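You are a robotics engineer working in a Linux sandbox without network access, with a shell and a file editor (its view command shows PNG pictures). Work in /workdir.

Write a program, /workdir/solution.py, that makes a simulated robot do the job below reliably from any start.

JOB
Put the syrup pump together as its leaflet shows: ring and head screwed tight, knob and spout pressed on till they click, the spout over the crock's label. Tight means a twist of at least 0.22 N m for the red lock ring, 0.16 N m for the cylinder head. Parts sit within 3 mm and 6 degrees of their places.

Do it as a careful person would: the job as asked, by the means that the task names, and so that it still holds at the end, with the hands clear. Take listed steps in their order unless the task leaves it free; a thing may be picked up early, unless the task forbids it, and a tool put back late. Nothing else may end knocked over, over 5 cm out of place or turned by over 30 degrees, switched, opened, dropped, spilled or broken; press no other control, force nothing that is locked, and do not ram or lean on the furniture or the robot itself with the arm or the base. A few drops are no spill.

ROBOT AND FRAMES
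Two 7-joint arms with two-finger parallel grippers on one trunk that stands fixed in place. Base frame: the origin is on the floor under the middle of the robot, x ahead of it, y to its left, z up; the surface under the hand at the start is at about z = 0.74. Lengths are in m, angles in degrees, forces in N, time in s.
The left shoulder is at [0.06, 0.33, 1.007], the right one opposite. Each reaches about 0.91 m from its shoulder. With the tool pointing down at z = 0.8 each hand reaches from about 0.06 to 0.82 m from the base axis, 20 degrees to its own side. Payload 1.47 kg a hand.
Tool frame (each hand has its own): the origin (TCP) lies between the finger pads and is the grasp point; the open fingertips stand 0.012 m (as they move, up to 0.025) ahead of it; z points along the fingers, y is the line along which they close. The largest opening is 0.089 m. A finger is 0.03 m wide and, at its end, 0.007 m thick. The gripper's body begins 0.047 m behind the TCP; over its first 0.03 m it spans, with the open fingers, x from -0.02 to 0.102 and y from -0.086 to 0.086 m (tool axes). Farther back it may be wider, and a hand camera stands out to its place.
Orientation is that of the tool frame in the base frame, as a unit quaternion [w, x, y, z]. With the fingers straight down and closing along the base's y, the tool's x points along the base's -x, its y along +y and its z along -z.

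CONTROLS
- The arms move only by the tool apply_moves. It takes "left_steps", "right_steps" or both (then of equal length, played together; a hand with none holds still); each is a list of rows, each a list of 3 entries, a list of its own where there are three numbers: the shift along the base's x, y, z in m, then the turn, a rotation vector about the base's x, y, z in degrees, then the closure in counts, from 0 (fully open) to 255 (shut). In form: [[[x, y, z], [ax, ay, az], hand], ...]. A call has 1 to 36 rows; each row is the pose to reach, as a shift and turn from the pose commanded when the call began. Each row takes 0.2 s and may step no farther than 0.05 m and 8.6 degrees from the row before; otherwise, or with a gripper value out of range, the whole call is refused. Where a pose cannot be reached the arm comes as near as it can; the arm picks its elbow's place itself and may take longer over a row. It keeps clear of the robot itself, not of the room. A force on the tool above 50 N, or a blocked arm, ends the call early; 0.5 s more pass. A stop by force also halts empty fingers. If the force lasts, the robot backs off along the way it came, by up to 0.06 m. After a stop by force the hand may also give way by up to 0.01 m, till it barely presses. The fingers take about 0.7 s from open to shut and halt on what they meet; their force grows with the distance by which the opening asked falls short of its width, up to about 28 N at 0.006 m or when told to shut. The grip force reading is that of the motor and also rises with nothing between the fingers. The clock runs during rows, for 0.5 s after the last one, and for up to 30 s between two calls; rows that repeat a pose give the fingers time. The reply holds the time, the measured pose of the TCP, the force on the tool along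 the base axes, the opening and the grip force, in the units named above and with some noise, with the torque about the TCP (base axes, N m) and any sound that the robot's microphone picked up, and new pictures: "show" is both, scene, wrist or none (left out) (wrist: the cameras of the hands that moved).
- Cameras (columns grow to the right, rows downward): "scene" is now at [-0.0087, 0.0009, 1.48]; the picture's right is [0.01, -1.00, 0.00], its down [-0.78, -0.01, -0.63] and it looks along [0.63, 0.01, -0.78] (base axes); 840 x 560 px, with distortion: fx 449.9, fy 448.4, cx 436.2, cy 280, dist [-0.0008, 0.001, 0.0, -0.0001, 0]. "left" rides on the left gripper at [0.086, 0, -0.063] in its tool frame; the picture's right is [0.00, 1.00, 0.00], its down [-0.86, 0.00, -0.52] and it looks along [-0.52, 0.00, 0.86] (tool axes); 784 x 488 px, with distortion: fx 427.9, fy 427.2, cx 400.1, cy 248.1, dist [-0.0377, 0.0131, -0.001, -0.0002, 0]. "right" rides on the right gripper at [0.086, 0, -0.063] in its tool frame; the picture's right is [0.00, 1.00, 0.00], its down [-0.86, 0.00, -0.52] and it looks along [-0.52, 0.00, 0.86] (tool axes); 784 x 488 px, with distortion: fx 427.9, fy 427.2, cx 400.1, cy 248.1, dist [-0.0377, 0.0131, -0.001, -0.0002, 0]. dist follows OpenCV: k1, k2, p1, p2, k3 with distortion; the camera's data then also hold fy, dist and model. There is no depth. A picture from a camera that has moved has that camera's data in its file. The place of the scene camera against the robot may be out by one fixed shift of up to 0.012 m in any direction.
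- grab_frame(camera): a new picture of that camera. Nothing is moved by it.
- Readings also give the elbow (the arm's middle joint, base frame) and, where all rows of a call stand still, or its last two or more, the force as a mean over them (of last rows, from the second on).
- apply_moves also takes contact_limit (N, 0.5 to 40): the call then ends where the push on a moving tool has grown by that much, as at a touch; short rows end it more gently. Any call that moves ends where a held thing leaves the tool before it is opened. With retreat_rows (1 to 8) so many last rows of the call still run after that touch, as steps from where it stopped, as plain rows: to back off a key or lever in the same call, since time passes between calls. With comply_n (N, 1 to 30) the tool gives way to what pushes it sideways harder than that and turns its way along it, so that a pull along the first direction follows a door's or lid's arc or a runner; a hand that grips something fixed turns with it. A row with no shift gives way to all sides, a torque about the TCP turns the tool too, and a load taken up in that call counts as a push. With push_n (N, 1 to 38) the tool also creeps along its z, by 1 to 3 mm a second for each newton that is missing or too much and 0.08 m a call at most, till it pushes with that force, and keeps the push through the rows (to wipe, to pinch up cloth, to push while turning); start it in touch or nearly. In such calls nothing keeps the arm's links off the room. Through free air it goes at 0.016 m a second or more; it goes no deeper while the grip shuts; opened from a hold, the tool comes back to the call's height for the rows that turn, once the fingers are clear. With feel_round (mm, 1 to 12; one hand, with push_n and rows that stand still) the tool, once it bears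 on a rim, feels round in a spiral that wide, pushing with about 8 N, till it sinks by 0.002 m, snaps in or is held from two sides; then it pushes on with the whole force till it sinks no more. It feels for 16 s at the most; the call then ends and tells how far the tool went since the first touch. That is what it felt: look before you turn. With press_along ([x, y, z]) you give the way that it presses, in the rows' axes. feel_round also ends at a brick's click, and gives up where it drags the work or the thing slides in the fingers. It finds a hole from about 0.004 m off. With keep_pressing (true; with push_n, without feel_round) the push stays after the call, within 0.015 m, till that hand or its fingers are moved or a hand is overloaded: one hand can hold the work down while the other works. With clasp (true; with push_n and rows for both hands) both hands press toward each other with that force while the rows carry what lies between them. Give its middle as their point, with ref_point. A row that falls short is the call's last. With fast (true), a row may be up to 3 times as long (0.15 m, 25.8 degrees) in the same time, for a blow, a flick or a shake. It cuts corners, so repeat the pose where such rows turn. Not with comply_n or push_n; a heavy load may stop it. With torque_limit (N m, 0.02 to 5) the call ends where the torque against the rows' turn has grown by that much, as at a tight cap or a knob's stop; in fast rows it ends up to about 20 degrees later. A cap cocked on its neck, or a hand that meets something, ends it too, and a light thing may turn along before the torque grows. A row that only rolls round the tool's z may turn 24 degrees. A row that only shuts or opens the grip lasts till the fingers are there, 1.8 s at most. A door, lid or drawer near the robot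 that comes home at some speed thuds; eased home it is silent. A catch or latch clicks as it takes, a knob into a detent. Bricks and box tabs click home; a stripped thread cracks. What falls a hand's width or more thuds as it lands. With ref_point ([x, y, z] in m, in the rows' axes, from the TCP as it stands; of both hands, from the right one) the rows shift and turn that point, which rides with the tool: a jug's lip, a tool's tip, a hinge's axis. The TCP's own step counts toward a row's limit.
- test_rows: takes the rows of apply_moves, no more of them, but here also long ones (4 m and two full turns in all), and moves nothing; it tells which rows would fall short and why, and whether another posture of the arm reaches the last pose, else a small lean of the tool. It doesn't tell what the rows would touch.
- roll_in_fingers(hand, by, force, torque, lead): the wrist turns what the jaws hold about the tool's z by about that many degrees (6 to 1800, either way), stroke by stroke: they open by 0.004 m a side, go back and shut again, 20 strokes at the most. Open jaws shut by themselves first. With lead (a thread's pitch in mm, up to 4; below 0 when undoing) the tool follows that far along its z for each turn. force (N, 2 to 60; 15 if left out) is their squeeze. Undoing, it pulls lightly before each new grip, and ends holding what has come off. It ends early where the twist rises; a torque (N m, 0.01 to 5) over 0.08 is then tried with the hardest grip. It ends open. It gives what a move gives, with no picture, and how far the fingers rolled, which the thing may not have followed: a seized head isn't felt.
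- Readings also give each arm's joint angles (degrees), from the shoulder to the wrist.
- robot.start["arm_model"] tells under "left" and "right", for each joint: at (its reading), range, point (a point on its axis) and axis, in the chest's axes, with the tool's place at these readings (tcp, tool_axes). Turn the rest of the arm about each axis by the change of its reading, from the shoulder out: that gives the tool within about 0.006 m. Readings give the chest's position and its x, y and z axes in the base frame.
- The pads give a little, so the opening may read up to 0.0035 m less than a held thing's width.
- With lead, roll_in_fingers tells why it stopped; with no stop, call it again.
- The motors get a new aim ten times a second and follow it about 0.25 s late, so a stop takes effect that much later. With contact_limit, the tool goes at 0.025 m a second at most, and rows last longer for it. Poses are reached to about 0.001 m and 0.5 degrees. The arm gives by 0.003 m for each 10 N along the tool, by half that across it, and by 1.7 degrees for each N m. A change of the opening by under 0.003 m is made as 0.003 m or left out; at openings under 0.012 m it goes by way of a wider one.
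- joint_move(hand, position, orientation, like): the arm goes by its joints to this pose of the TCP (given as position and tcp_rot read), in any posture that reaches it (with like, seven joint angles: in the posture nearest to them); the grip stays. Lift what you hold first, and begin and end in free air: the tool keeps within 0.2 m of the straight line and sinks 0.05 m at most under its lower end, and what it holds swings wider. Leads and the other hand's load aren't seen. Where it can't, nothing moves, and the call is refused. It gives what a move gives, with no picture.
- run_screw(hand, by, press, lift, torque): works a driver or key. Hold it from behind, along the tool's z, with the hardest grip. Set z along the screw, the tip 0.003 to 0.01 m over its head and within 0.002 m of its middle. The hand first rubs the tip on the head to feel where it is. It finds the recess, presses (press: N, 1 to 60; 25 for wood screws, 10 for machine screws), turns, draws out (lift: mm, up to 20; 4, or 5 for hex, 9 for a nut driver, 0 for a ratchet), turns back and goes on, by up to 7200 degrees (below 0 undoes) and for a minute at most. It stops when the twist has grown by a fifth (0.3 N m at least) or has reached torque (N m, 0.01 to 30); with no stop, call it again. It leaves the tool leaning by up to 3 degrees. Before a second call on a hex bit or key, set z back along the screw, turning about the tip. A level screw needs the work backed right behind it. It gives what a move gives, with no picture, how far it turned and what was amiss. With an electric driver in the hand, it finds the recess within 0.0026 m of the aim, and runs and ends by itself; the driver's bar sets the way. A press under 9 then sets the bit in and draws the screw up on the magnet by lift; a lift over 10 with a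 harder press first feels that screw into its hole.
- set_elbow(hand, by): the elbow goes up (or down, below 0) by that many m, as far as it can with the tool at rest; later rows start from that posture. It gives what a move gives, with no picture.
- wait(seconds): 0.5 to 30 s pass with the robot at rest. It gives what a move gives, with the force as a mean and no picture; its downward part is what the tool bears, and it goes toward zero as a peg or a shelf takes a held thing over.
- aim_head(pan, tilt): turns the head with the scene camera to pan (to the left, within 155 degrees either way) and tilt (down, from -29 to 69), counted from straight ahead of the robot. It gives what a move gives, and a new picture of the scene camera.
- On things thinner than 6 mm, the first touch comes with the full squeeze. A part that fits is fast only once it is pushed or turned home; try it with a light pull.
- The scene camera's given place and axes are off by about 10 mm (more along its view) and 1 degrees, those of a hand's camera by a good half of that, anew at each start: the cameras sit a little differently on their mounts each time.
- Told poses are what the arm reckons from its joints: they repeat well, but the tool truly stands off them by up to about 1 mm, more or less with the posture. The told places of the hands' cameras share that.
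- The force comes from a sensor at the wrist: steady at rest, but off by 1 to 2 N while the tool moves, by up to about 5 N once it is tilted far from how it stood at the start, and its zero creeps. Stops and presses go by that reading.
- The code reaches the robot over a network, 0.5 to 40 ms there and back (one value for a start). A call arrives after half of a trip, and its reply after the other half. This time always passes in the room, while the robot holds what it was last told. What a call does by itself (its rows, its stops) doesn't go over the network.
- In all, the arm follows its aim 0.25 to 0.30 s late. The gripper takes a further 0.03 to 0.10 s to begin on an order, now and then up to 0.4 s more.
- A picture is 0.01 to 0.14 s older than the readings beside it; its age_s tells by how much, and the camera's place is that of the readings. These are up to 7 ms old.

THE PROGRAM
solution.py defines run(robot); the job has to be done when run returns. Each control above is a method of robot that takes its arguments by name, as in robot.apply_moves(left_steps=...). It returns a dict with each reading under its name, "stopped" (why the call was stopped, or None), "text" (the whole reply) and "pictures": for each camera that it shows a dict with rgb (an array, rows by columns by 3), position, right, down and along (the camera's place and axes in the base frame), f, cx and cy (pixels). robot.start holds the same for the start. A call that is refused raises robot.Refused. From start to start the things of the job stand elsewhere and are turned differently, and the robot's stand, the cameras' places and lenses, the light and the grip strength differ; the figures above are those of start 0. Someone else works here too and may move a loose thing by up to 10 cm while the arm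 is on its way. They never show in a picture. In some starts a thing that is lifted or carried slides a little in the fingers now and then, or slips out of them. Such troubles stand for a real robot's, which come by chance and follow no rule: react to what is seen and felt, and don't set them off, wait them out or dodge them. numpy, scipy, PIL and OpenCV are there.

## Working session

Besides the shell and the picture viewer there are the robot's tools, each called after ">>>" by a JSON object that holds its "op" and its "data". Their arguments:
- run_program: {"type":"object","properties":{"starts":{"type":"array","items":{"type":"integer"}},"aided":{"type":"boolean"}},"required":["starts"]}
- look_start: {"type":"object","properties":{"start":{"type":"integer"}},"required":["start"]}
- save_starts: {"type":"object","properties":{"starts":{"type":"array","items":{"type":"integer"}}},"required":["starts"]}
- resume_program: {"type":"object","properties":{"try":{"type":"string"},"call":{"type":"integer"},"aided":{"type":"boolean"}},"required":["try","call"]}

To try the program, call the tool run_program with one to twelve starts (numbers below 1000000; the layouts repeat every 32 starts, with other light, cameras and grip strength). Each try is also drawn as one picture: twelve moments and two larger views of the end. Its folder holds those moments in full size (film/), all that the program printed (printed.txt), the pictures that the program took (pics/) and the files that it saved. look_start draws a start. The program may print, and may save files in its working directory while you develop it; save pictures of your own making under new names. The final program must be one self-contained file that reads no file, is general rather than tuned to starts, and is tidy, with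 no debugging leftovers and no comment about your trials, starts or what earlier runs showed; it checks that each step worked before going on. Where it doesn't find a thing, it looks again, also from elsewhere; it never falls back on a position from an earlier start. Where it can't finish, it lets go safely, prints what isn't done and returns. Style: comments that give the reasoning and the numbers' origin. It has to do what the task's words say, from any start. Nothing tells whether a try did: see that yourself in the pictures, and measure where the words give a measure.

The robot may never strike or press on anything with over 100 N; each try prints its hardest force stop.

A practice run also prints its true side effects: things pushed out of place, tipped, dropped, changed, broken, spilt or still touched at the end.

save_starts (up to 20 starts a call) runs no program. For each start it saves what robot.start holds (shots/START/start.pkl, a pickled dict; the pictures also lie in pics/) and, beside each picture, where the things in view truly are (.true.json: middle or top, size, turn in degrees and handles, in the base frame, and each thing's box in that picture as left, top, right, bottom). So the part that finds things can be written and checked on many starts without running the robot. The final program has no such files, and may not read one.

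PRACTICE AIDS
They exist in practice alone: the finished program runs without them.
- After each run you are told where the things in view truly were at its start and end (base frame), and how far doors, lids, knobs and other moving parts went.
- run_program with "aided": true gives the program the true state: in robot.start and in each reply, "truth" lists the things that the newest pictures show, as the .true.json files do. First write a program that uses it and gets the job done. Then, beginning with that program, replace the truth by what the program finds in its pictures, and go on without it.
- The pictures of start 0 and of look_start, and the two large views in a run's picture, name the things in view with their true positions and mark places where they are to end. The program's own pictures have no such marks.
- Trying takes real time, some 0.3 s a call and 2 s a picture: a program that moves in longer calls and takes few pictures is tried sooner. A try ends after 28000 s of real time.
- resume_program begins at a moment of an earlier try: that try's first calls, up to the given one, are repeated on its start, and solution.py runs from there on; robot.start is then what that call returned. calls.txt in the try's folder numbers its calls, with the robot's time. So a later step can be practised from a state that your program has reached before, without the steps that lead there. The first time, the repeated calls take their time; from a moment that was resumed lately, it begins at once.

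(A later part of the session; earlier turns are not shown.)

```bash
cd /workdir && cat src/00_head.py src/10_geom.py src/20_shapes.py src/25_parts.py src/28_hand.py
```

```text
"""Puts the syrup pump together, in the order of its leaflet."""
from copy import copy
from dataclasses import dataclass
from functools import cached_property, lru_cache
from itertools import product

import cv2
import numpy as np
from numpy.lib.stride_tricks import sliding_window_view
from scipy import ndimage
from scipy.spatial import ConvexHull
from scipy.spatial.transform import Rotation

# ---------------------------------------------------------------------------------------------
# Poses (4 x 4 matrices; lengths in m, angles in degrees)
# ---------------------------------------------------------------------------------------------

MM = 0.001
X, Y, Z = np.eye(3)
DOWN = np.diag([-1.0, 1.0, -1.0])  # fingers straight down, the camera on the robot's side


def norm(v):
    return np.linalg.norm(v, axis=-1)


def unit(v):
    v = np.asarray(v, float)
    return v / np.maximum(norm(v), 1e-12)[..., None]


def turn(axis, degrees):
    """Rotation matrix (one for each angle, if several are given) about an axis."""
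    return Rotation.from_rotvec(np.multiply.outer(np.radians(degrees), axis)).as_matrix()


def turn_vector(rotation):
    return Rotation.from_matrix(rotation).as_rotvec(degrees=True)


def turn_onto(a, b):
    """The shortest rotation that takes direction a to direction b."""
    return Rotation.align_vectors([unit(b)], [unit(a)])[0].as_matrix()


def angle_between(a, b):
    return np.degrees(np.arccos(np.clip(np.sum(unit(a) * unit(b), -1), -1, 1)))


def wrapped(degrees):
    return (degrees + 180) % 360 - 180


def pose(rotation=np.eye(3), place=(0, 0, 0)):
    place = np.asarray(place, float)
    out = np.zeros(np.broadcast_shapes(rotation.shape[:-2], place.shape[:-1]) + (4, 4))
    out[..., :3, :3], out[..., :3, 3], out[..., 3, 3] = rotation, place, 1
    return out


def inverse(frame):
    return np.linalg.inv(frame)


def carry(frame, points):
    """Points given in a frame (or in each of several), seen from the frame's parent."""
    points = np.asarray(points, float)
    place = frame[..., :3, 3] if points.ndim == 1 else frame[..., None, :3, 3]
    return points @ np.swapaxes(frame[..., :3, :3], -1, -2) + place


def shifted(frame, by):
    return pose(frame[..., :3, :3], frame[..., :3, 3] + by)


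def raised(frame, millimetres):
    return shifted(frame, np.multiply.outer(millimetres, MM * Z))


def turned(frame, rotation, about):
    """A frame turned about a point, both given in its parent."""
    return pose(rotation, about - rotation @ about) @ frame


def swing(start, end):
    """The turn from one frame to another, as a vector in degrees."""
    return turn_vector(end[..., :3, :3] @ np.swapaxes(start[..., :3, :3], -1, -2))


def near(frame, other, distance, degrees):
    return (norm((frame - other)[..., :3, 3]) < distance) & (norm(swing(frame, other)) < degrees)


def line(start, end, step):
    """Poses on the straight way to another, at most a step and 8 degrees (one row) apart."""
    shift, by = (end - start)[:3, 3], swing(start, end)
    shares = np.linspace(0, 1, int(max(norm(shift) / step, norm(by) / 8)) + 2)[1:]
    return pose(turn(by, shares) @ start[:3, :3], start[:3, 3] + np.outer(shares, shift))


def heading(frame):
    """How far a frame's x axis is turned about the vertical."""
    return np.degrees(np.arctan2(frame[..., 1, 0], frame[..., 0, 0]))


def lean(frame):
    return angle_between(frame[..., :3, 2], Z)


# ---------------------------------------------------------------------------------------------
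# Solids. Each tells which points it holds, gives points on its skin, and gives the edges that
# an eye sees of it as rows of (point, direction, length). Their sizes are given in mm.
# ---------------------------------------------------------------------------------------------

def edge_rows(points, directions, lengths):
    lengths = np.broadcast_to(lengths, points.shape[:-1])[..., None]
    directions = np.broadcast_to(directions, points.shape)
    return np.concatenate([points, directions, lengths], -1).reshape(-1, 7)


def look_up(grid, low, cell, *places):
    """The values of a grid at places given by their coordinates; beyond it, of its rim."""
    index = [((place - start) / cell + 0.5).astype(int) for place, start in zip(places, low)]
    return grid.take(np.ravel_multi_index(index, grid.shape, mode='clip'))


def spaced(start, end, step):
    """Points spread evenly between two points, at most a step apart."""
    count = int(norm(end - start) / step) + 1
    return start + np.outer((np.arange(count) + 0.5) / count, end - start)


class Solid:
    @cached_property
    def hull(self):
        skin = self.skin()
        return skin[ConvexHull(skin).vertices]

    @cached_property
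    def bounds(self):
        return np.array([self.hull.min(0), self.hull.max(0)])

    def hides(self, points, eye):
        """For each point, whether the solid is in the eye's way, by probing along the ray."""
        rays = eye - points + 1e-9
        near, far = (self.bounds[:, None] - points) / rays
        enter = np.maximum(np.minimum(near, far).max(1), 0)
        leave = np.minimum(np.maximum(near, far).min(1), 1)
        hit = leave > enter
        if hit.any():
            count = int(np.max((leave - enter)[hit] * norm(rays[hit])) / (2 * MM)) + 10
            shares = np.linspace(enter[hit], leave[hit], count)
            probes = points[hit].T[:, None] + shares * rays[hit].T[:, None]
            hit[hit] = self.holds(*probes).any(0)
        return hit


class Turned(Solid):
    """A section (radius, height; anticlockwise) swept round an upright axis.

    With half, it is swept round a rectangle of these half sides instead: a box or a tub.
    """

    CELL = 0.2 * MM

    def __init__(self, section, at=(0, 0), half=(0, 0)):
        self.section = np.array(section, float) * MM
        self.at, self.half = np.array([*at, 0]) * MM, np.array([*half, 0]) * MM
        along = unit(np.roll(self.section, -1, 0) - self.section)
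        before = np.roll(along, 1, 0)
        self.normals = along[:, ::-1] * [1, -1]
        self.convex = before[:, 0] * along[:, 1] > before[:, 1] * along[:, 0]
        self.sharp = angle_between(before, along) > 33  # blunter corners show no clear edge
        self.step = 3 * MM if any(half) else 1.5 * MM
        self.feet, self.outward = self._stations()
        self.low = self.section.min(0) - 2 * self.CELL
        cells = np.round((self.section - self.low) / self.CELL).astype(np.int32)
        mask = cv2.fillPoly(np.zeros(cells.max(0)[::-1] + 3, np.uint8), [cells], 1)
        # Shrunk by 0.4 mm, so that a ray that grazes the skin doesn't count as blocked.
        self.mask = cv2.erode(mask, np.ones((5, 5), np.uint8)).T.copy() > 0

    def _stations(self):
        count = int(np.clip(self.section[:, 0].max() / MM, 6, 18))
        signs = np.array([[1, 1, 0], [-1, 1, 0], [-1, -1, 0], [1, -1, 0], [1, 1, 0]])
        corners = self.at + signs * self.half
        feet, angles = [], []
        for i in range(4):
            run = list(spaced(corners[i], corners[i + 1], self.step)) if self.half.any() else []
            feet += [corners[i]] * count + run
            angles += list(90 * (i + (np.arange(count) + 0.5) / count)) + [90 * (i + 1)] * len(run)
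        return np.array(feet), turn(Z, angles) @ X

    def _swept(self, section):
        return self.feet[:, None] + self.outward[:, None] * section[:, :1] + Z * section[:, 1:]

    def holds(self, x, y, z):
        x = np.maximum(abs(x - self.at[0]) - self.half[0], 0)
        y = np.maximum(abs(y - self.at[1]) - self.half[1], 0)
        return look_up(self.mask, self.low, self.CELL, np.sqrt(x * x + y * y).clip(1 * MM), z)

    def skin(self):
        ends = zip(self.section, np.roll(self.section, -1, 0))
        section = np.vstack([self.section] + [spaced(a, b, 3 * MM) for a, b in ends])
        points = [self._swept(section).reshape(-1, 3)]
        if self.half.any():
            x, y = np.meshgrid(*[np.arange(-h, h, 3 * MM) for h in self.half[:2]])
            flat = np.c_[x.ravel(), y.ravel(), np.zeros(x.size)] + self.at
            points += [flat + z * Z for radius, z in self.section if radius == 0]
        return np.vstack(points)

    def edges(self, eye):
        corners = self._swept(self.section)
        normals = self.outward[:, None] * self.normals[:, :1] + Z * self.normals[:, 1:]
        facing = np.sum(normals * (eye - corners), -1)
        front, front_before = facing > 0, np.roll(facing > 0, 1, 1)
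        shown = ((front != front_before) & self.convex) | (front & front_before & self.sharp)
        shown &= self.section[:, 0] > 0
        lengths = norm(np.roll(corners, 1, 0) - np.roll(corners, -1, 0)) / 2
        rows = [edge_rows(corners, np.cross(Z, self.outward)[:, None], lengths)[shown.ravel()]]
        # Where a face turns away from the eye between two stations, its flank is an outline.
        for i, j in zip(*np.nonzero(front != np.roll(front, 1, 0))):
            share = facing[i, j] / (facing[i, j] - facing[i - 1, j])
            ring = corners[i] + share * (corners[i - 1] - corners[i])
            a, b = ring[j], ring[(j + 1) % len(ring)]
            points = spaced(a, b, self.step)
            rows.append(edge_rows(points, unit(b - a), norm(b - a) / len(points)))
        return np.vstack(rows)


class Pierced(Turned):
    """A plate with round holes, each given as (x, radius)."""

    def __init__(self, half, thickness, holes):
        super().__init__([(0, 0), (2, 0), (2, thickness), (0, thickness)],
                         half=np.subtract(half, 2))
        self.holes = np.array(holes) * MM
        # A ring lines each hole; its outer corner is buried in the plate and never shows.
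        self.linings = [Turned([(r, 0), (r + 4, thickness / 2), (r, thickness)], (x, 0))
                        for x, r in holes]

    def holds(self, x, y, z):
        clear = [(x - at) ** 2 + y ** 2 > (r + 0.4 * MM) ** 2 for at, r in self.holes]
        return super().holds(x, y, z) & np.all(clear, 0)

    def edges(self, eye):
        rims = np.vstack([lining.edges(eye) for lining in self.linings])
        buried = np.isclose(rims[:, 2], self.section[-1, 1] / 2)
        return np.vstack([super().edges(eye), rims[~buried]])


class Tube(Solid):
    """A round bar along a finely divided path."""

    CELL = 0.4 * MM

    def __init__(self, path, radius):
        self.path, self.radius = np.array(path) * MM, radius * MM
        self.steps = np.gradient(self.path, axis=0)
        low, high = self.bounds
        self.mask = np.zeros(np.int32((high - low) / self.CELL) + 2, bool)
        ball = np.argwhere(np.ones((41, 41, 41))) - 20
        ball = ball[norm(ball) < self.radius / self.CELL - 1]
        for a, b in zip(self.path, self.path[1:]):
            for point in spaced(a, b, 1.5 * MM):
                self.mask[tuple((ball + np.int32((point - low) / self.CELL + 0.5)).T)] = True

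    def holds(self, x, y, z):
        return look_up(self.mask, self.bounds[0], self.CELL, x, y, z)

    def skin(self):
        spokes = turn(Z, np.arange(0, 360, 30)) @ X * self.radius
        return np.vstack([point + spokes @ turn_onto(Z, step).T
                          for point, step in zip(self.path, self.steps)])

    def edges(self, eye):
        side = unit(np.cross(self.steps, eye - self.path)) * self.radius
        return edge_rows(np.stack([self.path + side, self.path - side]), unit(self.steps),
                         norm(self.steps))


class Ball(Solid):
    """A ball that rests on its frame's origin."""

    CIRCLE = turn(Z, np.arange(0, 360, 9)) @ X

    def __init__(self, radius):
        self.radius = radius * MM
        self.middle = self.radius * Z

    def holds(self, x, y, z):
        return x * x + y * y + (z - self.radius) ** 2 < (0.95 * self.radius) ** 2

    def skin(self):
        return self.middle + self.radius * np.vstack(self.CIRCLE @ turn(X, np.arange(0, 180, 15)))

    def edges(self, eye):
        toward = unit(eye - self.middle)
        spokes = self.CIRCLE @ turn_onto(Z, toward).T
        return edge_rows(self.middle + self.radius * spokes, np.cross(toward, spokes),
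                         2 * np.pi * self.radius / len(spokes))


class Placed(Solid):
    """Another solid, shifted."""

    def __init__(self, solid, place):
        self.solid, self.place = solid, place

    def holds(self, *coordinates):
        return self.solid.holds(*(c - at for c, at in zip(coordinates, self.place)))

    def skin(self):
        return self.solid.skin() + self.place

    def edges(self, eye):
        return self.solid.edges(eye - self.place) + np.r_[self.place, 0, 0, 0, 0]


class Shape:
    """Solids joined into one rigid thing."""

    def __init__(self, *solids):
        self.solids = solids
        skin = np.vstack([solid.skin() for solid in solids])
        self.low, self.high = skin.min(0), skin.max(0)
        self.middle, self.height = (self.low + self.high) / 2, self.high[2]
        self.reach = norm(skin - self.middle).max()
        self.skin = skin[np.unique(np.round(skin / (2 * MM)), axis=0, return_index=True)[1]]

    def hides(self, points, eye):
        """For each point, whether the shape is in the eye's way (both in the shape's frame)."""
        return np.any([solid.hides(points, eye) for solid in self.solids], 0)

    def edges(self, eye):
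        rows = np.vstack([solid.edges(eye) for solid in self.solids])
        return rows[~self.hides(rows[:, :3], eye)]


# ---------------------------------------------------------------------------------------------
# The pump's parts, in mm, as measured in close pictures. Each frame lies in the middle of the
# part's foot, with z up and x toward the label when the pump stands assembled.
# ---------------------------------------------------------------------------------------------

def slab(bottom, top, half, at=(0, 0), corner=2):
    return Turned([(0, bottom), (corner, bottom), (corner, top), (0, top)], at,
                  np.subtract(half, corner))


def post(radius, height, at=(0, 0), bore=0, bottom=0):
    return Turned([(bore, bottom), (radius, bottom), (radius, height), (bore, height)], at)


def bent(corners, radius):
    """An evenly divided path along straight runs, rounded at their corners."""
    corners = np.array(corners, float)
    path = [corners[0]]
    for before, corner, after in zip(corners, corners[1:], corners[2:]):
        into, out = unit(corner - before), unit(after - corner)
        bend, axis = angle_between(into, out), unit(np.cross(into, out))
        start = corner - into * radius * np.tan(np.radians(bend / 2))
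        centre = start + radius * np.cross(axis, into)
        path += list(centre + turn(axis, np.linspace(0, bend, 12)) @ (start - centre))
    path = np.array(path + [corners[-1]])
    run = np.r_[0, np.cumsum(norm(np.diff(path, axis=0)))]
    return np.stack([np.interp(np.linspace(0, run[-1], 80), run, c) for c in path.T], 1)


def coil(radius, height, turns, wire):
    """A spring's wire: so many open turns, and three quarters of a flat one at each end."""
    run = np.linspace(-0.75, turns + 0.75, 24 * turns)
    rise = wire + (height - 2 * wire) * np.clip(run / turns, 0, 1)
    return Tube(turn(Z, 360 * run) @ X * radius + np.outer(rise, Z), wire)


CROCK = Shape(Turned([(0, 0), (9, 0), (11, 1), (12, 3), (12, 97.5), (11.7, 98.7), (10.7, 99.7),
                      (9.5, 100), (8.3, 99.7), (7.3, 98.7), (7, 97.5), (7, 7), (6.2, 5.5),
                      (5.4, 4.6), (4, 4), (0, 4)], half=(73, 38)))
CROCK_FLOOR = 6
CYLINDER_X, RISER_X = -40, 50
MOUTH, ROD_TOP = 128.6, 189  # heights over the body's foot: of both tubes, of the seated plunger
BODY = Shape(Turned([(15.3, 10), (19, 10), (19, 92), (25, 92), (25, 94), (19, 94), (19, 126.4),
                     (17.5, 128.6), (15.3, 128.6)], (CYLINDER_X, 0)),
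             Turned([(7.9, 10), (11, 10), (11, 127.6), (10, 128.9), (7.9, 128.9)], (RISER_X, 0)),
             slab(2, 10, (78, 12.7)), *[slab(0, 5, (7.5, 43), (x, 0)) for x in (-60.3, 60.3)])
FIN_X = 12
COVER = Shape(Pierced((87, 52), 2, [(CYLINDER_X, 20), (RISER_X, 12)]),
              slab(2, 16, (3.5, 22), (FIN_X, 0), corner=1))
RING = Shape(post(27.6, 12, bore=19.45))
COLLAR = Shape(post(13, 12, bore=6.6))
HEAD = Shape(Turned([(20, 0), (24.7, 0), (24.7, 15), (23, 17), (6.5, 17), (6.5, 14), (20, 14)]))
KNOB = Shape(Turned([(6.2, 0), (11, 0), (20, 12), (20, 22), (16, 27), (0, 27), (0, 12), (6.2, 12)]))
PLUNGER = Shape(Turned([(0, 0), (13.7, 0), (14.7, 2), (14.7, 15), (5.9, 15), (5.9, 92.4),
                        (4.6, 95), (0, 95)]))
SPOUT = Shape(Turned([(12.4, 0), (14.8, 0), (14.8, 21.2), (8, 27.4), (0, 27.4), (0, 18),
                      (11.3, 18), (11.3, 2)]),
              Tube(bent([(0, 0, 27.4), (0, 0, 48.5), (67.4, 0, 48.5), (73.7, 0, 30)], 11), 5.8))
# The spring is told from other things by its wire, but measured better as a plain sleeve.
WIRE = Shape(coil(12.6, 68, 10, 1.1))
SPRING = Shape(post(13.6, 68.4, bore=11.8, bottom=1.6))
LARGE_BALL, SMALL_BALL = Shape(Ball(9.5)), Shape(Ball(6.35))
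# The drying board with its two pegs and its ring socket: not a part, but in the fingers' way.
BOARD_TOP = 8
BOARD = Shape(slab(0, BOARD_TOP, (135, 100)), post(10, 22, (15, -65), bottom=BOARD_TOP),
              post(10, 28, (92, 54), bottom=BOARD_TOP), post(20, 16, (92, -45), 16, BOARD_TOP))


# ---------------------------------------------------------------------------------------------
# The hand, in its tool frame (figures from the robot's description)
# ---------------------------------------------------------------------------------------------

WIDEST = 0.0889
GAPE = 10  # mm that the fingers stand wider than a part that they take or leave
CAMERA = pose(turn(Y, -31) @ turn(Z, 90), [0.086, 0, -0.063])  # its nominal place


def fingertip(opening):
    """How far the fingertips stand ahead of the TCP: they swing on 55 mm links."""
    return np.sqrt(0.055 ** 2 - (opening / 2 - 0.009) ** 2) - 0.030


def finger_boxes(opening):
    """Both fingers as boxes (low, high): the thin end, the thicker shank and the knuckle."""
    one = np.array([[[-16, 0, -19], [16, 7, 0]], [[-16, 0, -37], [16, 14, -19]],
                    [[-14, 2, -68], [14, 34, -37]]]) * MM + [0, opening / 2, fingertip(opening)]
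    return np.vstack([one, np.sort(one * [1, -1, 1], axis=1)])


def hand_boxes(opening):
    """The fingers, the palm, the body behind it, the camera and the wrist's housing."""
    rest = [[[-22, -52, -80], [22, 52, -47]], [[-38, -50, -150], [38, 50, -80]],
            [[66, -16, -90], [106, 16, -60]], [[38, -8, -120], [90, 8, -80]],
            [[-45, -45, -290], [45, 45, -150]]]
    return np.vstack([finger_boxes(opening), np.array(rest) * MM])


def box_corners(box):
    return np.stack(np.meshgrid(*box.T), -1).reshape(-1, 3)


@lru_cache(16)
def hand_points(*openings):
    """Points on the hand's skin at these openings (mm), closer together toward the fingertips."""
    points = []
    for low, high in np.vstack([hand_boxes(opening * MM) for opening in openings]):
        step = np.interp(-high[2], [0, 0.08], [7 * MM, 18 * MM])
        grid = np.stack(np.meshgrid(*[np.linspace(a, b, int((b - a) / step) + 2)
                                      for a, b in zip(low, high)]), -1).reshape(-1, 3)
        points.append(grid[np.any((grid == low) | (grid == high), 1)])
    return np.unique(np.vstack(points), axis=0)
```

```bash
cd /workdir && cat src/30_view.py src/35_search.py
```

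```text
# ---------------------------------------------------------------------------------------------
# Pictures, and fitting shapes to their edges
# ---------------------------------------------------------------------------------------------

BEARINGS = 8  # directions into which edges are sorted


def told_camera(picture):
    axes = np.transpose([picture['right'], picture['down'], picture['along']])
    return pose(Rotation.from_matrix(axes).as_matrix(), picture['position'])


def sample(image, pixels):
    return cv2.remap(image, pixels.astype(np.float32), None, cv2.INTER_CUBIC)


def disc(radius):
    return cv2.getStructuringElement(cv2.MORPH_ELLIPSE, (2 * int(radius) + 1,) * 2)


class View:
    """A picture, freed of distortion, with the pose of its camera."""

    def __init__(self, picture, camera, tool=None, opening=None, grey=(1, 1, 1)):
        self.focal = np.array([picture['f'], picture['fy']])
        self.centre = np.array([picture['cx'], picture['cy']])
        lens = np.vstack([np.c_[np.diag(self.focal), self.centre], Z])
        self.rgb = cv2.undistort(picture['rgb'], lens, np.asarray(picture['dist'], float))
        self.camera, self.eye, self.tool, self.grey = camera, camera[:3, 3], tool, np.float32(grey)
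        self.open = np.pad(np.ones(np.array(self.rgb.shape[:2]) - 10, np.uint8), 5)
        if tool is not None:
            for box in finger_boxes(opening):
                self.blind(carry(tool, box_corners(box)), 3)

    def from_tool(self):
        """The same view in the frame of the tool, where a held thing stands still."""
        view = copy(self)
        view.camera = inverse(self.tool) @ self.camera
        view.eye = view.camera[:3, 3]
        return view

    def blind(self, points, margin):
        """Leaves out the part of the picture that these points span, and some pixels round it."""
        hull = cv2.convexHull(self.project(points).astype(np.int32))
        cv2.fillConvexPoly(self.open, hull, 0)
        cv2.polylines(self.open, [hull], True, 0, 2 * margin)

    def project(self, points):
        local = (points - self.eye) @ self.camera[:3, :3]
        return local[..., :2] / np.maximum(local[..., 2:], 0.01) * self.focal + self.centre

    def scale(self, points):
        """Pixels for each metre across the view, at these points."""
        return self.focal[0] / np.maximum((points - self.eye) @ self.camera[:3, 2], 0.01)

    def at(self, image, pixels):
        """The values of an image of this view at the nearest pixels."""
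        index = np.clip(pixels + 0.5, 0, np.array(self.open.shape[::-1]) - 1).astype(int)
        return image[index[..., 1], index[..., 0]]

    def sees(self, points, others=()):
        """Which points are in the picture, and hidden by none of the other (shape, pose)."""
        seen = self.at(self.open, self.project(points)) > 0
        for shape, frame in others:
            back = inverse(frame)
            seen[seen] = ~shape.hides(carry(back, points[seen]), carry(back, self.eye))
        return seen

    def across(self, points, directions):
        """The normals, in the picture, of edges that run in these directions."""
        along = self.project(points + directions * 1e-4) - self.project(points)
        return unit(along)[:, ::-1] * [1, -1]

    def outline(self, shape, frame, others=()):
        """The visible edges of a shape: points, normals in the picture and lengths in pixels."""
        rows = shape.edges(carry(inverse(frame), self.eye))
        rows = rows[self.sees(carry(frame, rows[:, :3]), others)]
        points, directions = carry(frame, rows[:, :3]), rows[:, 3:6] @ frame[:3, :3].T
        ends = self.project(points + directions * rows[:, 6:])
        return points, self.across(points, directions), norm(ends - self.project(points))

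    def rates(self, points, normals, about):
        """Pixels that edges move for a turn (degrees) about a point and for a shift (mm)."""
        slope = np.sum(normals * (self.project(points) - self.centre) / self.focal, 1)
        shift = np.c_[normals, -slope] @ self.camera[:3, :3].T * self.scale(points)[:, None]
        return np.c_[np.radians(np.cross(points - about, shift)), shift * MM]

    @cached_property
    def gradient(self):
        """Change per pixel of each colour, to the right and downward.

        The square root evens out the contrast between dark and bright parts of the picture.
        """
        image = np.sqrt(cv2.GaussianBlur(self.rgb.astype(np.float32), (0, 0), 0.7) + 8) * 23
        return [cv2.Scharr(image, -1, *order) / 32 for order in ((1, 0), (0, 1))]

    @cached_property
    def grain(self):
        """The gradient that noise alone gives; most of any picture is plain surface."""
        return np.quantile(norm(self.gradient[0][::4, ::4]), 0.4) + 0.2

    @cached_property
    def hsv(self):
        """Hue, saturation and brightness, with the camera's colour cast taken out."""
        even = cv2.GaussianBlur(self.rgb, (0, 0), 1) * (self.grey.min() / self.grey)
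        return cv2.cvtColor(even.astype(np.uint8), cv2.COLOR_RGB2HSV)

    def coloured(self, colour):
        """Which pixels have a colour."""
        (first, last), saturation, brightness = colour
        table = np.median(self.hsv[::8, ::8, 2])
        low, high = np.c_[[0, 180], np.multiply(saturation, 255), np.multiply(brightness, table)]
        hues = np.uint8((2 * np.arange(256) - first) % 360 <= last - first)
        return cv2.inRange(self.hsv, low, high) & cv2.LUT(self.hsv[..., 0], hues)

    @cached_property
    def bearings(self):
        """For each bearing of an edge, how clearly (0 to 100) one runs there; at half size."""
        right, down = self.gradient
        xx, xy, yy = (np.einsum('ijk,ijk->ij', a, b)
                      for a, b in ((right, right), (right, down), (down, down)))
        angles = np.linspace(0, np.pi, BEARINGS, endpoint=False, dtype=np.float32)
        across = np.sqrt([abs(xx * c * c + xy * 2 * c * s + yy * s * s)
                          for c, s in zip(np.cos(angles), np.sin(angles))])
        clear = np.maximum(across - 1.5 * np.roll(across, BEARINGS // 2, 0) - 1.5 * self.grain, 0)
        clear = (100 * clear / (clear + 3)).astype(np.uint8)
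        return np.array([cv2.dilate(edges, disc(1))[::2, ::2] for edges in clear])

    def crossings(self, points, normals, radius, signs=0):
        """The edges that each normal crosses within a radius, in half-pixel steps along it.

        Gives their exact offsets and how clear they are (0 to 1; 0 where there is none). With
        a sign, only an edge counts that gets brighter that way along the normal.
        """
        offsets = np.arange(-np.ceil(radius) - 0.5, np.ceil(radius) + 0.6, 0.5)
        pixels = self.project(points)[:, None] + offsets[:, None] * normals[:, None]
        right, down = (sample(part, pixels) for part in self.gradient)
        nx, ny = normals.T[..., None, None]
        across = right * nx + down * ny
        strength = norm(across)
        clear = np.maximum(strength - 1.5 * norm(right * ny - down * nx) - 1.5 * self.grain, 0)
        clear *= across.sum(-1) * np.reshape(signs, (-1, 1)) >= 0
        before, here, after = strength[:, :-2], strength[:, 1:-1], strength[:, 2:]
        peak = (here > before) & (here >= after)
        finer = (before - after) / np.minimum(before - 2 * here + after, -1e-6) / 4
        return offsets[1:-1] + finer * peak, (clear / (clear + 5))[:, 1:-1] * peak

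    def edges_near(self, points, normals, radius, signs=0):
        """Offset (pixels) and clearness of the likeliest edge along each normal."""
        offsets, clear = self.crossings(points, normals, radius, signs)
        best = np.arange(len(points)), np.argmax(clear * np.exp(-(offsets / radius) ** 2), 1)
        return offsets[best], clear[best]


def best_step(rates, weights, offsets, clear, stiffness, moved, starts):
    """The change of a pose that brings most of its edges onto crossings, and what it scores.

    Rims and chamfers give parallel edges on which a fit can stick, so it is run from many starts
    at once. They are spread so that they move the edges about as far as crossings are known.
    """
    count, width = clear.shape
    nearest = ndimage.distance_transform_edt(clear < 0.1, sampling=(width, 1),
                                             return_distances=False, return_indices=True)
    own = nearest[0] == np.arange(count)[:, None]
    offsets, clear = offsets[tuple(nearest)], clear[tuple(nearest)] * own
    squares = (rates[:, :, None] * rates[:, None]).reshape(count, -1)
    mean_square = (weights @ squares).reshape(6, 6) / weights.sum()
    spread = np.linalg.inv(np.diag(stiffness) + mean_square / (width / 12) ** 2)
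    steps = np.random.default_rng(0).normal(size=(starts, 6)) @ np.linalg.cholesky(spread).T
    steps[0] = 0
    for tolerance in np.geomspace(max(width / 12, 1), 0.8, 8):
        moves = steps @ rates.T
        at = np.arange(count), np.clip(2 * moves + width / 2, 0, width - 1).astype(int)
        misses = (offsets[at] - moves) ** 2 + tolerance ** 2
        fits = weights * clear[at] * tolerance ** 2 / misses
        scores = fits.sum(1) - (moved + steps) ** 2 @ stiffness
        square = ((fits / misses) @ squares).reshape(-1, 6, 6) + np.diag(stiffness)
        pull = (fits / misses * offsets[at]) @ rates - stiffness * moved
        steps = np.linalg.solve(square, pull[..., None])[..., 0]
    best = np.argmax(scores)
    return steps[best], fits[best].sum()


def fit(shape, guess, views, slack, reach=6, others=(), axes=np.eye(3), pivot=None):
    """Moves a shape until its edges lie on those of the views. Gives the pose and the match.

    slack is the expected error of the guess about (degrees) and along (mm) the given axes, at
    the pivot; reach is how far (mm) edges are looked for. The match is the share of the outline
    that lies on a clear edge.
    """
    frame, moved, match = guess, np.zeros(6), 0
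    stiffness = 1 / np.square(slack, dtype=float)
    for distance, starts in ((reach, 60), (reach / 2, 30), (0.7, 1)):
        about = carry(frame, shape.middle if pivot is None else pivot)
        outlines = [(view, *view.outline(shape, frame, others)) for view in views]
        outlines = [outline for outline in outlines if len(outline[1])]
        if not outlines:
            return guess, 0
        radius = np.clip(max(o[0].scale(about) for o in outlines) * distance * MM, 3, 40)
        # Errors along an edge go together: some 8 pixels of it count as one measurement.
        rows = [(view.rates(points, normals, about) @ np.kron(np.eye(2), axes), lengths / 8,
                 *view.crossings(points, normals, radius))
                for view, points, normals, lengths in outlines]
        rates, weights, offsets, clear = map(np.concatenate, zip(*rows))
        step, found = best_step(rates, weights, offsets, clear, stiffness, moved, starts)
        moved += step
        frame = shifted(turned(frame, turn(axes @ step[:3], 1), about), axes @ step[3:] * MM)
        match = found / (weights.sum() + 4)
    return frame, match


# The straight edges that outline a finger for its own camera, in mm from the middle of the
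# pad's end (x, y outward, z): two ends, and the side on which the background lies.
FINGER_EDGES = np.array([[[15.85, 7.0, -15.0], [15.85, 7.0, -5.0], [1, 1, 0]],
                         [[-14.75, 0.15, -21.0], [-14.75, 0.15, -6.0], [-1, -1, 0]],
                         [[-10.0, 0.2, -1.05], [10.0, 0.2, -1.05], [0, -1, 1]],
                         [[15.3, 2.2, -1.7], [15.3, 6.0, -1.7], [1, 0, 1]],
                         [[7.75, 14.0, -33.0], [7.75, 14.0, -20.0], [1, 1, 0]]]) * MM


def camera_in_tool(shots):
    """Where a hand's camera truly sits, from (picture, opening) of its own black fingers.

    Gives that pose and the share of the fingers' edges that were found where it puts them.
    """
    count = 12
    line = np.linspace(FINGER_EDGES[:, 0], FINGER_EDGES[:, 1], count, axis=1).reshape(-1, 3)
    directions = np.repeat(unit(FINGER_EDGES[:, 1] - FINGER_EDGES[:, 0]), count, 0)
    outside = np.repeat(FINGER_EDGES[:, 2], count, 0)

    def finger_edges(camera):
        for picture, opening in shots:
            view = View(picture, camera)
            for side in np.array([[1, 1, 1], [1, -1, 1]]):
                points = (line + [0, opening / 2, fingertip(opening)]) * side
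                normals = view.across(points, directions * side)
                away = view.project(points + outside * side) - view.project(points)
                yield view, points, normals * np.sign(np.sum(normals * away, 1))[:, None]

    # The camera may be 15 mm off: first try all shifts for dark inside and bright outside.
    shifts = np.mgrid[-18:18:25j, -18:18:25j, -18:18:25j].reshape(3, -1).T * MM
    contrast = 0
    for view, points, normals in finger_edges(CAMERA):
        light = np.log(cv2.GaussianBlur(view.rgb.max(2), (0, 0), 1.5) + 10.0)
        pixels = view.project(points[::2] - shifts[:, None])
        step = view.at(light, pixels + 5 * normals[::2]) - view.at(light, pixels - 5 * normals[::2])
        contrast = contrast + np.tanh(2 * step).sum(1)
    camera = shifted(CAMERA, shifts[np.argmax(contrast)])
    for radius in (7, 5, 4, 3, 2, 2):
        rows = [np.c_[view.rates(points, normals, camera[:3, 3]),
                      np.transpose(view.edges_near(points, normals, radius, 1))][view.sees(points)]
                for view, points, normals in finger_edges(camera)]
        rates, offsets, clear = np.split(np.vstack(rows), [6, 7], 1)
        weights = clear ** 2 / np.hypot(0.25 * radius, offsets)
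        step = -np.linalg.lstsq(rates * weights, offsets * weights, rcond=None)[0][:, 0]
        camera = shifted(turned(camera, turn(step[:3], 1), camera[:3, 3]), step[3:] * MM)
    return camera, np.mean((clear > 0.3) & (abs(offsets) < 0.7))


# ---------------------------------------------------------------------------------------------
# Finding things whose place isn't known
# ---------------------------------------------------------------------------------------------

TABLE = 0.74

# Colours as ranges of hue (degrees), saturation and brightness (the table's is 1).
RED = (-20, 14), (0.28, 1), (0.3, 9)
ORANGE = (14, 40), (0.4, 1), (0.45, 9)
BROWN = (10, 36), (0.35, 1), (0.1, 1.6)
YELLOW = (36, 66), (0.33, 1), (0.5, 9)
GREEN = (70, 140), (0.09, 1), (0.3, 9)
BLUE = (195, 245), (0.22, 1), (0.2, 9)
BLACK = (0, 360), (0, 0.5), (0, 0.72)
GREY = (0, 360), (0, 0.2), (0.35, 9)
ANY = (0, 360), (0, 1), (0, 9)


def fibonacci_sphere(count):
    height = np.linspace(-1, 1, count)
    return turn(Z, 137.5 * np.arange(count)) @ X * np.sqrt(1 - height ** 2)[:, None] \
        + np.outer(height, Z)


@lru_cache(16)
class Pattern:
    """A shape's outline as seen from all round, thinned to a few points for a quick search."""

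    SIDES = fibonacci_sphere(160)
    POINTS = 32

    def __init__(self, shape):
        outlines = []
        for side in self.SIDES:
            rows = shape.edges(shape.middle + 0.4 * side)
            run = np.cumsum(rows[:, 6] * norm(np.cross(rows[:, 3:6], side)))
            shares = (np.arange(self.POINTS) + 0.5) / self.POINTS
            outlines.append(rows[np.searchsorted(run, shares * run[-1])])
        outlines = np.array(outlines, np.float32)
        self.points, self.directions = outlines[..., :3] - shape.middle, outlines[..., 3:6]

    def offsets(self, view, middle, rotations):
        """For each rotation: the outline's pixels from the middle's, and each edge's bearing."""
        side = np.argmax((view.eye - middle) @ rotations @ self.SIDES.T, 1)
        back = np.swapaxes(rotations, 1, 2)
        points = middle + self.points[side] @ back
        pixels = view.project(points)
        run = view.project(points + self.directions[side] @ back * MM) - pixels
        bearing = np.round(np.arctan2(run[..., 0], -run[..., 1]) / np.pi * BEARINGS) % BEARINGS
        return pixels - view.project(middle), bearing.astype(np.int32)


def attitudes(shape, leans, round_part):
    """Rotations for each lean, in steps that move no point by more than 8 mm."""
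    found = []
    for tilt in leans:
        swing = shape.reach * (np.sin(np.radians(abs(tilt))) if round_part else 1)
        yaws = np.linspace(0, 360, 2 * int(np.pi * swing / (8 * MM) + 0.5) or 1, endpoint=False)
        found.append(turn(Z, yaws) @ turn(X, tilt))
    return np.concatenate(found)


def edge_votes(view, colour, scale, margin):
    """For each bearing and pixel (at half size): how clear an edge of that colour runs near by.

    Edges that cross it count against it, so that clutter doesn't match every outline. What the
    view doesn't show, and a margin round the picture, count neither for nor against.
    """
    radius = 1.5 * MM * scale
    near = cv2.dilate(view.coloured(colour), disc(2 * radius))[::2, ::2]
    votes = np.array([cv2.GaussianBlur(cv2.dilate(edges * near, disc(radius)), (0, 0), 0.8 * radius)
                      for edges in view.bearings], np.int16)
    votes -= np.roll(votes, BEARINGS // 2, 0) // 2 + 25
    votes *= view.open[::2, ::2]
    return np.pad(votes.astype(np.int8), [(0, 0), (margin, margin), (margin, margin)])


def search(part, views, ground, low, high, count=10):
    """The likeliest (votes, pose) of a part between two corners of the table, roughly.

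    The part is tried in all its attitudes on a 4 mm grid. Within a tile of the grid it looks
    much the same, so one set of pixel offsets serves the whole tile.
    """
    shape, rotations, size = part.shape, part.attitudes, 16
    lifts = -((shape.skin[::3] - shape.middle) @ rotations[:, 2].T).min(0)
    tile = np.mgrid[:size, :size, :1].reshape(3, -1).T * 4 * MM
    corners = np.mgrid[low[0]:high[0]:size * 4 * MM, low[1]:high[1]:size * 4 * MM, :1]
    cells = corners.reshape(3, -1).T[:, None] + tile
    cells[..., 2] = ground(cells) + lifts.mean()
    scores = np.zeros(cells.shape[:2] + (len(rotations),), np.int16)
    for view in views:
        shown = np.flatnonzero(view.sees(cells).any(1))
        if not len(shown):
            continue
        scales = view.scale(cells[shown].mean(1))
        margin = int(scales.max() * shape.reach) + 2
        votes = edge_votes(view, part.colour, np.median(scales), margin)
        strides = np.array(votes.strides[::-1], np.int32)
        for i in shown:
            middle = cells[i].mean(0)
            offsets, bearing = Pattern(part.sketch or shape).offsets(view, middle, rotations)
            raised = view.project(middle + np.outer(lifts - lifts.mean(), Z)) - view.project(middle)
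            offsets = np.round((offsets + raised[:, None]) / 2).astype(np.int32)
            places = np.round(view.project(cells[i]) / 2).astype(np.int32)
            inside = np.all((places >= 0) & (places < view.bearings.shape[:0:-1]), 1)
            index = np.add.outer((offsets @ strides[:2] + bearing * strides[2]).T,
                                 (places[inside] + margin) @ strides[:2])
            scores[i, inside] += votes.take(index, mode='clip').sum(0, dtype=np.int16).T
    best, scores = scores.argmax(2).ravel(), scores.max(2).ravel()
    cells = cells.reshape(-1, 3)
    found = []
    while len(found) < count and scores.max() > 0:
        i = np.argmax(scores)
        middle = cells[i] + (lifts[best[i]] - lifts.mean()) * Z
        found.append((scores[i], pose(rotations[best[i]], middle) @ pose(place=-shape.middle)))
        scores[norm(cells - cells[i]) < 0.3 * shape.reach + 5 * MM] = 0
    return found
```

```bash
cd /workdir && cat src/40_bench.py src/50_chain.py
```

```text
# ---------------------------------------------------------------------------------------------
# What is known of the bench and of the things on it
# ---------------------------------------------------------------------------------------------

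TALLEST = TABLE + 0.28  # nothing on the bench stands higher than the leaflet
SURE, LIKELY = 0.42, 0.22  # matches that only the right thing gives, and that it gives at least


class Trouble(Exception):
    """Something didn't work; the step may be tried again."""


def cheapest(options, costs):
    if np.isinf(costs).all():
        raise Trouble('the arm finds no room there')
    return options[np.unravel_index(np.argmin(costs), costs.shape)]


@dataclass
class Grip:
    """Where the pads take a part, in mm in its frame."""

    width: float
    heights: tuple  # of the contact on the gripped axis, the best first
    floor: float  # the fingers must not reach lower than this
    x: float = 0  # where that axis stands
    spins: tuple = tuple(range(0, 360, 15))  # of the hand about it; at 90 it closes along x


@dataclass(eq=False)
class Part:
    """A thing on the bench. Its heights on the pump are in mm above the pump body's foot."""

    name: str
    shape: Shape
    colour: tuple
    grip: Grip = None
    x: float = CYLINDER_X  # where its axis stands on the pump body
    entry: float = MOUTH  # height of its foot where it first has to fit
    loose: float = 0  # ... where it rests before it is fastened, or is let go to drop in
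    home: float = 0  # ... in the end
    torque: float = None  # N m that it has to be screwed tight with
    push: Grip = None  # how the fingers bear on it, if it is a push fit
    clicks: bool = False
    rests: tuple = (0,)  # leans in which it rests on a flat top
    leans: tuple = ()  # further ones, against something
    round: bool = True
    two_ended: bool = False  # either end may go down
    sketch: Shape = None  # what is searched for, if not its shape
    pose: np.ndarray = None  # while it lies on the bench

    @cached_property
    def attitudes(self):
        return attitudes(self.shape, self.rests + self.leans, self.round)

    @property
    def middle(self):
        return carry(self.pose, self.shape.middle)

    @property
    def drops(self):
        """Whether its place lies deeper in a tube than the fingers can follow."""
        return self.loose - self.home > 10

    def seat(self, height):
        """Its pose in the crock's frame, at a height."""
        return pose(place=np.array([self.x, 0, CROCK_FLOOR + height]) * MM)

    def flipped(self, frame, axis):
        return turned(frame, turn(axis, 180), carry(frame, self.shape.middle))

    def with_lean(self, frame, degrees):
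        """A pose tipped about the part's middle until it has a given lean."""
        axis = unit(np.cross(Z, frame[:3, 2]) + 1e-9 * X)
        return turned(frame, turn(axis, degrees - lean(frame)), carry(frame, self.shape.middle))

    def tidied(self, frame):
        """The same pose, with a round part's y axis level and a two-ended one's foot down."""
        if self.two_ended and lean(frame) > 90:
            frame = self.flipped(frame, frame[:3, 0])
        if self.round:
            up = frame[:3, 2]
            level = unit(np.cross(Z, up) + 1e-6 * Y)
            frame = pose(np.c_[np.cross(level, up), level, up], frame[:3, 3])
        return frame

    def measure(self, guess, views, reach):
        """The part's pose near a guess, and how well it matches the views in edges and colour.

        A lean is hard to see exactly, so one in which the part rests is taken if it fits as well.
        """
        tilt = 6 if len(self.rests + self.leans) > 1 else 0.02
        frame, match = fit(self.shape, guess, views, (tilt, tilt, 5, *[reach / 2] * 3), reach)
        rest = min(np.abs(self.rests), key=lambda degrees: abs(degrees - lean(frame)))
        if tilt > 1 and abs(rest - lean(frame)) < 8:
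            resting = self.with_lean(frame, rest)
            resting = fit(self.shape, resting, views, (0.02, 0.02, 2, 2, 2, 2), 2)
            if resting[1] > 0.88 * match:
                frame, match = resting
        if self.sketch:
            match = np.sqrt(match * fit(self.sketch, frame, views, [1] * 6, 1)[1])
        return self.tidied(frame), match * self.evidence(frame, views)

    def evidence(self, frame, views):
        """Less than 1 where the part lacks its colour, or isn't shown in full by two views."""
        skin = carry(frame, self.shape.skin[::len(self.shape.skin) // 200 + 1])
        shown = np.minimum(sum(view.sees(skin) for view in views) / len(views[:2]), 1).mean()
        hits = np.concatenate([
            view.at(view.coloured(self.colour), view.project(skin))[
                view.sees(skin, [(self.shape, frame)])] for view in views])
        return min(1, 0.2 + 1.6 * hits.sum() / (len(hits) + 1)) * min(1, 1.3 * shown)


def masked(views, things, margin):
    """Copies of views in which some (shape, pose) are blanked out."""
    copies = [copy(view) for view in views]
    for view in copies:
        view.open = view.open.copy()
        for shape, frame in things:
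            for solid in shape.solids:
                view.blind(carry(frame, solid.hull), margin)
    return copies


class Relief:
    """The heights of everything on the bench, to keep a hand clear of it."""

    LOW, CELL, SIZE = np.array([0, -0.8]), 2 * MM, (560, 800)
    MARGINS = np.array([1, 4, 8, 16]) * MM
    COSTS = np.array([np.inf, 5, 1.5, 0.4, 0])  # by how many of the margins are kept

    def __init__(self, things, strangers=np.zeros(SIZE, np.float32)):
        heights = np.full(self.SIZE, TABLE, np.float32)
        for shape, frame in things:
            points = carry(frame, shape.skin)
            np.maximum.at(heights.reshape(-1), self.cells(points), points[:, 2].astype(np.float32))
        self.heights = cv2.morphologyEx(heights, cv2.MORPH_CLOSE, np.ones((3, 3), np.uint8))
        self.widened = [cv2.dilate(self.heights, disc(m / self.CELL + 0.5)) for m in self.MARGINS]
        self.strangers = strangers

    def cells(self, points):
        index = ((points[..., :2] - self.LOW) / self.CELL + 0.5).astype(int)
        return np.ravel_multi_index(np.moveaxis(index, -1, 0), self.SIZE, mode='clip')

    def under(self, points):
        return self.heights.take(self.cells(points))

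    def crowding(self, points):
        """A cost for each set of points: 0 in free air, more the nearer it is to something, and
        infinite at a touch. Its lowest points, the fingertips, may pass closely over a top.
        """
        cells, z = self.cells(points), points[..., 2]
        over_lowest = (z - z.min(-1, keepdims=True)) / 2
        kept = sum(np.all(z - heights.take(cells) > np.minimum(margin, over_lowest) + MM, -1)
                   for heights, margin in zip(self.widened, self.MARGINS))
        return self.COSTS[kept] + 10 * np.sqrt(np.mean(z < self.strangers.take(cells), -1))

    def free_spot(self, radius):
        """The place nearest to the robot with bare table all round it."""
        bare = (self.heights < TABLE + MM) & (self.strangers < TABLE)
        room = ndimage.distance_transform_edt(bare).ravel() * self.CELL
        places = np.argwhere(np.ones(self.SIZE)) * self.CELL + self.LOW
        best = np.argmax(np.minimum(room, radius) - 0.05 * norm(places - [0.45, 0]))
        return np.r_[places[best], TABLE]


def strange_heights(views, things):
    """How high things that aren't the pump's may stand, as a map in Relief's cells.

    In a view, bare table is what can be reached from round the known things without crossing an
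    edge. Anything may stand on a place up to the level at which a view sees bare table, or a
    known thing, right through it.
    """
    known = np.uint8(Relief(things).heights[::2, ::2] > TABLE + MM)
    points = np.argwhere(np.ones(known.shape)) * 2 * Relief.CELL + Relief.LOW
    points = np.c_[points, np.full(len(points), TABLE)]
    beside = points[(cv2.dilate(known, disc(5)) > known).ravel()]
    open_air = []
    for view, rest in zip(views, masked(views, things, 6)):
        plain = np.uint8(norm(np.hypot(*view.gradient)) < 2.5 * view.grain + 3)
        _, patches = cv2.connectedComponents(cv2.erode(cv2.medianBlur(plain, 3), disc(2)) & rest.open)
        votes = np.bincount(view.at(patches, view.project(beside)), minlength=patches.max() + 1)
        bare = np.uint8((votes >= 25)[patches] & (patches > 0) | (rest.open < view.open))
        open_air.append(cv2.erode(cv2.dilate(bare, disc(7)), disc(3)) & view.open)
    heights, rising = np.zeros(len(points), np.float32), np.arange(len(points))
    for z in np.arange(4 * MM, TALLEST - TABLE, 8 * MM):
        rising = rising[~np.any([view.at(image, view.project(points[rising] + z * Z))
                                 for view, image in zip(views, open_air)], 0)]
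        heights[rising] = TABLE + z + 4 * MM
    return np.kron(heights.reshape(known.shape), np.ones((2, 2), np.float32))


class Bench:
    """The pump's parts in the order of the leaflet, and where everything was last seen."""

    def __init__(self):
        self.crock = Part('crock', CROCK, BROWN, round=False)
        self.board = Part('drying board', BOARD, GREEN, round=False)
        self.parts = [
            Part('pump body', BODY, GREY, Grip(38, (114,), 98, CYLINDER_X), x=0, entry=94,
                 round=False),
            Part('cover', COVER, GREY, Grip(8, (11,), 4, FIN_X, (90, 270)), x=0, loose=94, home=94,
                 round=False),
            Part('lock ring', RING, RED, Grip(55, (7,), 2), loose=103, home=97, torque=0.22,
                 leans=(15,), two_ended=True),
            Part('small ball', SMALL_BALL, YELLOW, Grip(13, (6.35,), 1.8), RISER_X, entry=129.5,
                 loose=129.5, home=106.6),
            Part('large ball', LARGE_BALL, BLUE, Grip(19, (9.5,), 3), loose=MOUTH, home=15.5),
            Part('spring', SPRING, GREY, Grip(28, (57,), 44), loose=88, home=24, rests=(0, 90),
                 leans=(15, 30, 45, 60, 75), two_ended=True, sketch=WIRE),
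            Part('plunger', PLUNGER, GREY, Grip(12, (62, 74, 86), 42), loose=94, home=94,
                 push=Grip(0, (99.5,), 95), leans=tuple(range(11, 100, 11))),
            Part('cylinder head', HEAD, GREY, Grip(50, (11,), 6.5), entry=ROD_TOP - 14, loose=123,
                 home=117, torque=0.16, leans=(15,)),
            *[Part('collar', COLLAR, ORANGE, Grip(26, (7,), 2), entry=ROD_TOP, loose=height,
                   home=height, rests=(0, 90), leans=(30,), two_ended=True)
              for height in (134, 146)],
            Part('knob', KNOB, BLACK, Grip(40, (17,), -6), entry=ROD_TOP, loose=178.5, home=177,
                 push=Grip(0, (31.5,), 27), clicks=True, rests=(0, 53, 90, 180)),
            Part('spout', SPOUT, GREY, Grip(30, (11,), -8, spins=(0, 90, 180, 270)), RISER_X,
                 loose=114, home=111, push=Grip(12, (40,), 30, spins=(0, 180)), clicks=True,
                 rests=(108, -108), leans=(0,), round=False)]
        self.body, self.cover, self.plunger = (self.parts[i] for i in (0, 1, 6))
        self.things = [self.crock, self.board] + self.parts
        self.levels = {}  # the parts that are on the pump, with the heights of their feet
        self.strangers = np.full(Relief.SIZE, TALLEST, np.float32)

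    def standing(self, *without):
        """Shape and pose of everything whose place is known."""
        return [(thing.shape, thing.pose) for thing in self.things
                if thing.pose is not None and thing not in without]

    def relief(self, *without):
        return Relief(self.standing(*without), self.strangers)

    def pump(self, *without):
        """The shape of the crock with what is on it."""
        return Shape(*CROCK.solids, *[Placed(solid, part.seat(level)[:3, 3])
                                      for part, level in self.levels.items() if part not in without
                                      for solid in part.shape.solids])

    def mount(self, part, level):
        """Notes that a part is on the pump, or (without a level) that it isn't after all."""
        part.pose, self.levels[part] = None, level
        if level is None:
            del self.levels[part]
        self.crock.shape, self.crock.colour = self.pump(), ANY if self.levels else BROWN

    @staticmethod
    def put(thing, frame):
        """Notes where a thing lies. Heights are seen less well than places, so a thing that is
        seen near the table or the board's top is taken to lie on it.
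        """
        gaps = carry(frame, thing.shape.skin)[:, 2].min() - TABLE - np.array([0, BOARD_TOP * MM])
        gap = min(gaps, key=abs)
        thing.pose = shifted(frame, -gap * Z) if gap < 4 * MM else frame

    def find(self, thing, groups, low, high):
        """The best (pose, match) for a thing between two corners, away from all known things.

        The two arms reckon their places a little differently, so each one's views are a group.
        """
        known = self.standing(thing, self.board, self.cover)
        ground = Relief([(top.shape, top.pose) for top in (self.board, self.cover)
                         if top is not thing and top.pose is not None])
        guesses = []
        for views in (masked(group, known, 3) for group in groups):
            guesses += [(*guess, views) for guess in search(thing, views, ground.under, low, high)]
        found = [(None, 0)]
        for _, guess, views in sorted(guesses, key=lambda guess: -guess[0])[:12]:
            middle = carry(guess, thing.shape.middle)
            views = sorted(views, key=lambda view: norm(view.eye - middle) - view.sees(middle))[:3]
            # What isn't round looks much the same when it is turned end for end.
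            ends = [guess] if thing.round else [guess, thing.flipped(guess, Z)]
            found += [thing.measure(end, views, 7) for end in ends]
            if len(found) > 4 and max(match for _, match in found) > SURE:
                break
        return max(found, key=lambda one: one[1])


# ---------------------------------------------------------------------------------------------
# The arms
# ---------------------------------------------------------------------------------------------

class Chain:
    """Kinematics of one arm, from the model that the robot tells, for many postures at once."""

    # Elbow up and the arm in one upright plane: this keeps its links far from the bench.
    EASY = np.array([0, 20, 0, 90, 0, 70, 0.0])

    def __init__(self, model, chest):
        self.zero = np.array(model['at'])
        self.low, self.high = np.array(model['range']).T
        self.points = carry(chest, model['point'])
        self.axes = unit(model['axis']) @ chest[:3, :3].T
        tool_axes = Rotation.from_matrix(np.transpose(model['tool_axes'])).as_matrix()
        self.tool = chest @ pose(tool_axes, model['tcp'])
        self.shoulder = self.points[0]
        self.twists = np.zeros((7, 4, 4))  # the joints' generators, for Rodrigues' formula
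        self.twists[:, :3, :3] = np.cross(np.eye(3), self.axes[:, None])
        self.twists[:, :3, 3] = np.cross(self.points, self.axes)

    def forward(self, joints):
        """The tool's pose, and a point on each joint's axis with that axis."""
        angles = np.radians(joints - self.zero)[..., None, None]
        frames = np.eye(4) + np.sin(angles) * self.twists
        frames += (1 - np.cos(angles)) * (self.twists @ self.twists)
        for i in range(1, 7):
            frames[:, i] = frames[:, i - 1] @ frames[:, i]
        points, axes = (np.einsum('njab,jb->nja', frames[..., :3, :3], vectors)
                        for vectors in (self.points, self.axes))
        return frames[:, -1] @ self.tool, points + frames[..., :3, 3], axes

    def solve(self, goals, seed=None):
        """Postures for tool poses by damped least squares, and which of the poses they reach.

        Without a seed the spare freedom is drawn toward EASY. With one the posture changes as
        little as it can, as the robot's does over short rows, and the last joint isn't unwound.
        """
        if seed is None:
            joints = np.tile(self.EASY, (len(goals), 1))
            wrist = carry(goals, -0.25 * Z) - self.shoulder
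            joints[:, 0] = np.degrees(np.arctan2(wrist[:, 1], wrist[:, 0])) * self.axes[0, 2]
            seen = inverse(self.forward(joints)[0]) @ goals
            joints[:, 6] = heading(seen) * np.sign(self.axes[6] @ self.tool[:3, 2])
        else:
            joints = np.array(np.broadcast_to(seed, (len(goals), 7)), float)
        rounds = 24 if seed is None else 10
        for i in range(rounds):
            tool, points, axes = self.forward(joints)
            # A radian of the tool's turn counts like 0.2 m, about the length of the hand.
            error = np.hstack([(goals - tool)[:, :3, 3], 0.2 * np.radians(swing(tool, goals))])
            rates = np.dstack([np.cross(axes, tool[:, None, :3, 3] - points), 0.2 * axes])
            pull = np.zeros_like(joints)
            if seed is None and i < rounds - 6:
                pull[:, [2, 4]] = -np.radians(joints[:, [2, 4]]) * [0.5, 0.15]
            rest = error - np.einsum('njk,nj->nk', rates, pull)
            square = np.swapaxes(rates, 1, 2) @ rates + 1e-4 * np.eye(6)
            step = np.degrees(pull + (rates @ np.linalg.solve(square, rest[..., None]))[..., 0])
            joints += step / np.maximum(1, abs(step).max(1, keepdims=True) / 25)
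            joints[:, :6] = np.clip(joints[:, :6], self.low[:6], self.high[:6])
            # The elbow is stretched straight at about 19 degrees; stay on the bent side.
            joints[:, 3] = np.maximum(joints[:, 3], 30)
        if seed is None:
            joints[:, 6] = wrapped(joints[:, 6])
        return joints, (norm(error) < 1 * MM) & (self.room(joints) > 4)

    def room(self, joints):
        """Degrees left to the nearest end of a joint's range."""
        return np.minimum(joints - self.low, self.high - joints).min(-1)

    def slack(self, frames):
        """How much farther the arm could stretch at these tool poses. Upper arm and forearm span
        0.644 m; the wrist joint lies 247 mm behind the TCP and 76 mm beside the tool's axis.
        """
        x, y, z = np.moveaxis(carry(inverse(frames), self.shoulder), -1, 0)
        return 0.644 - np.hypot(np.hypot(x, y) - 0.076, z + 0.247)
```

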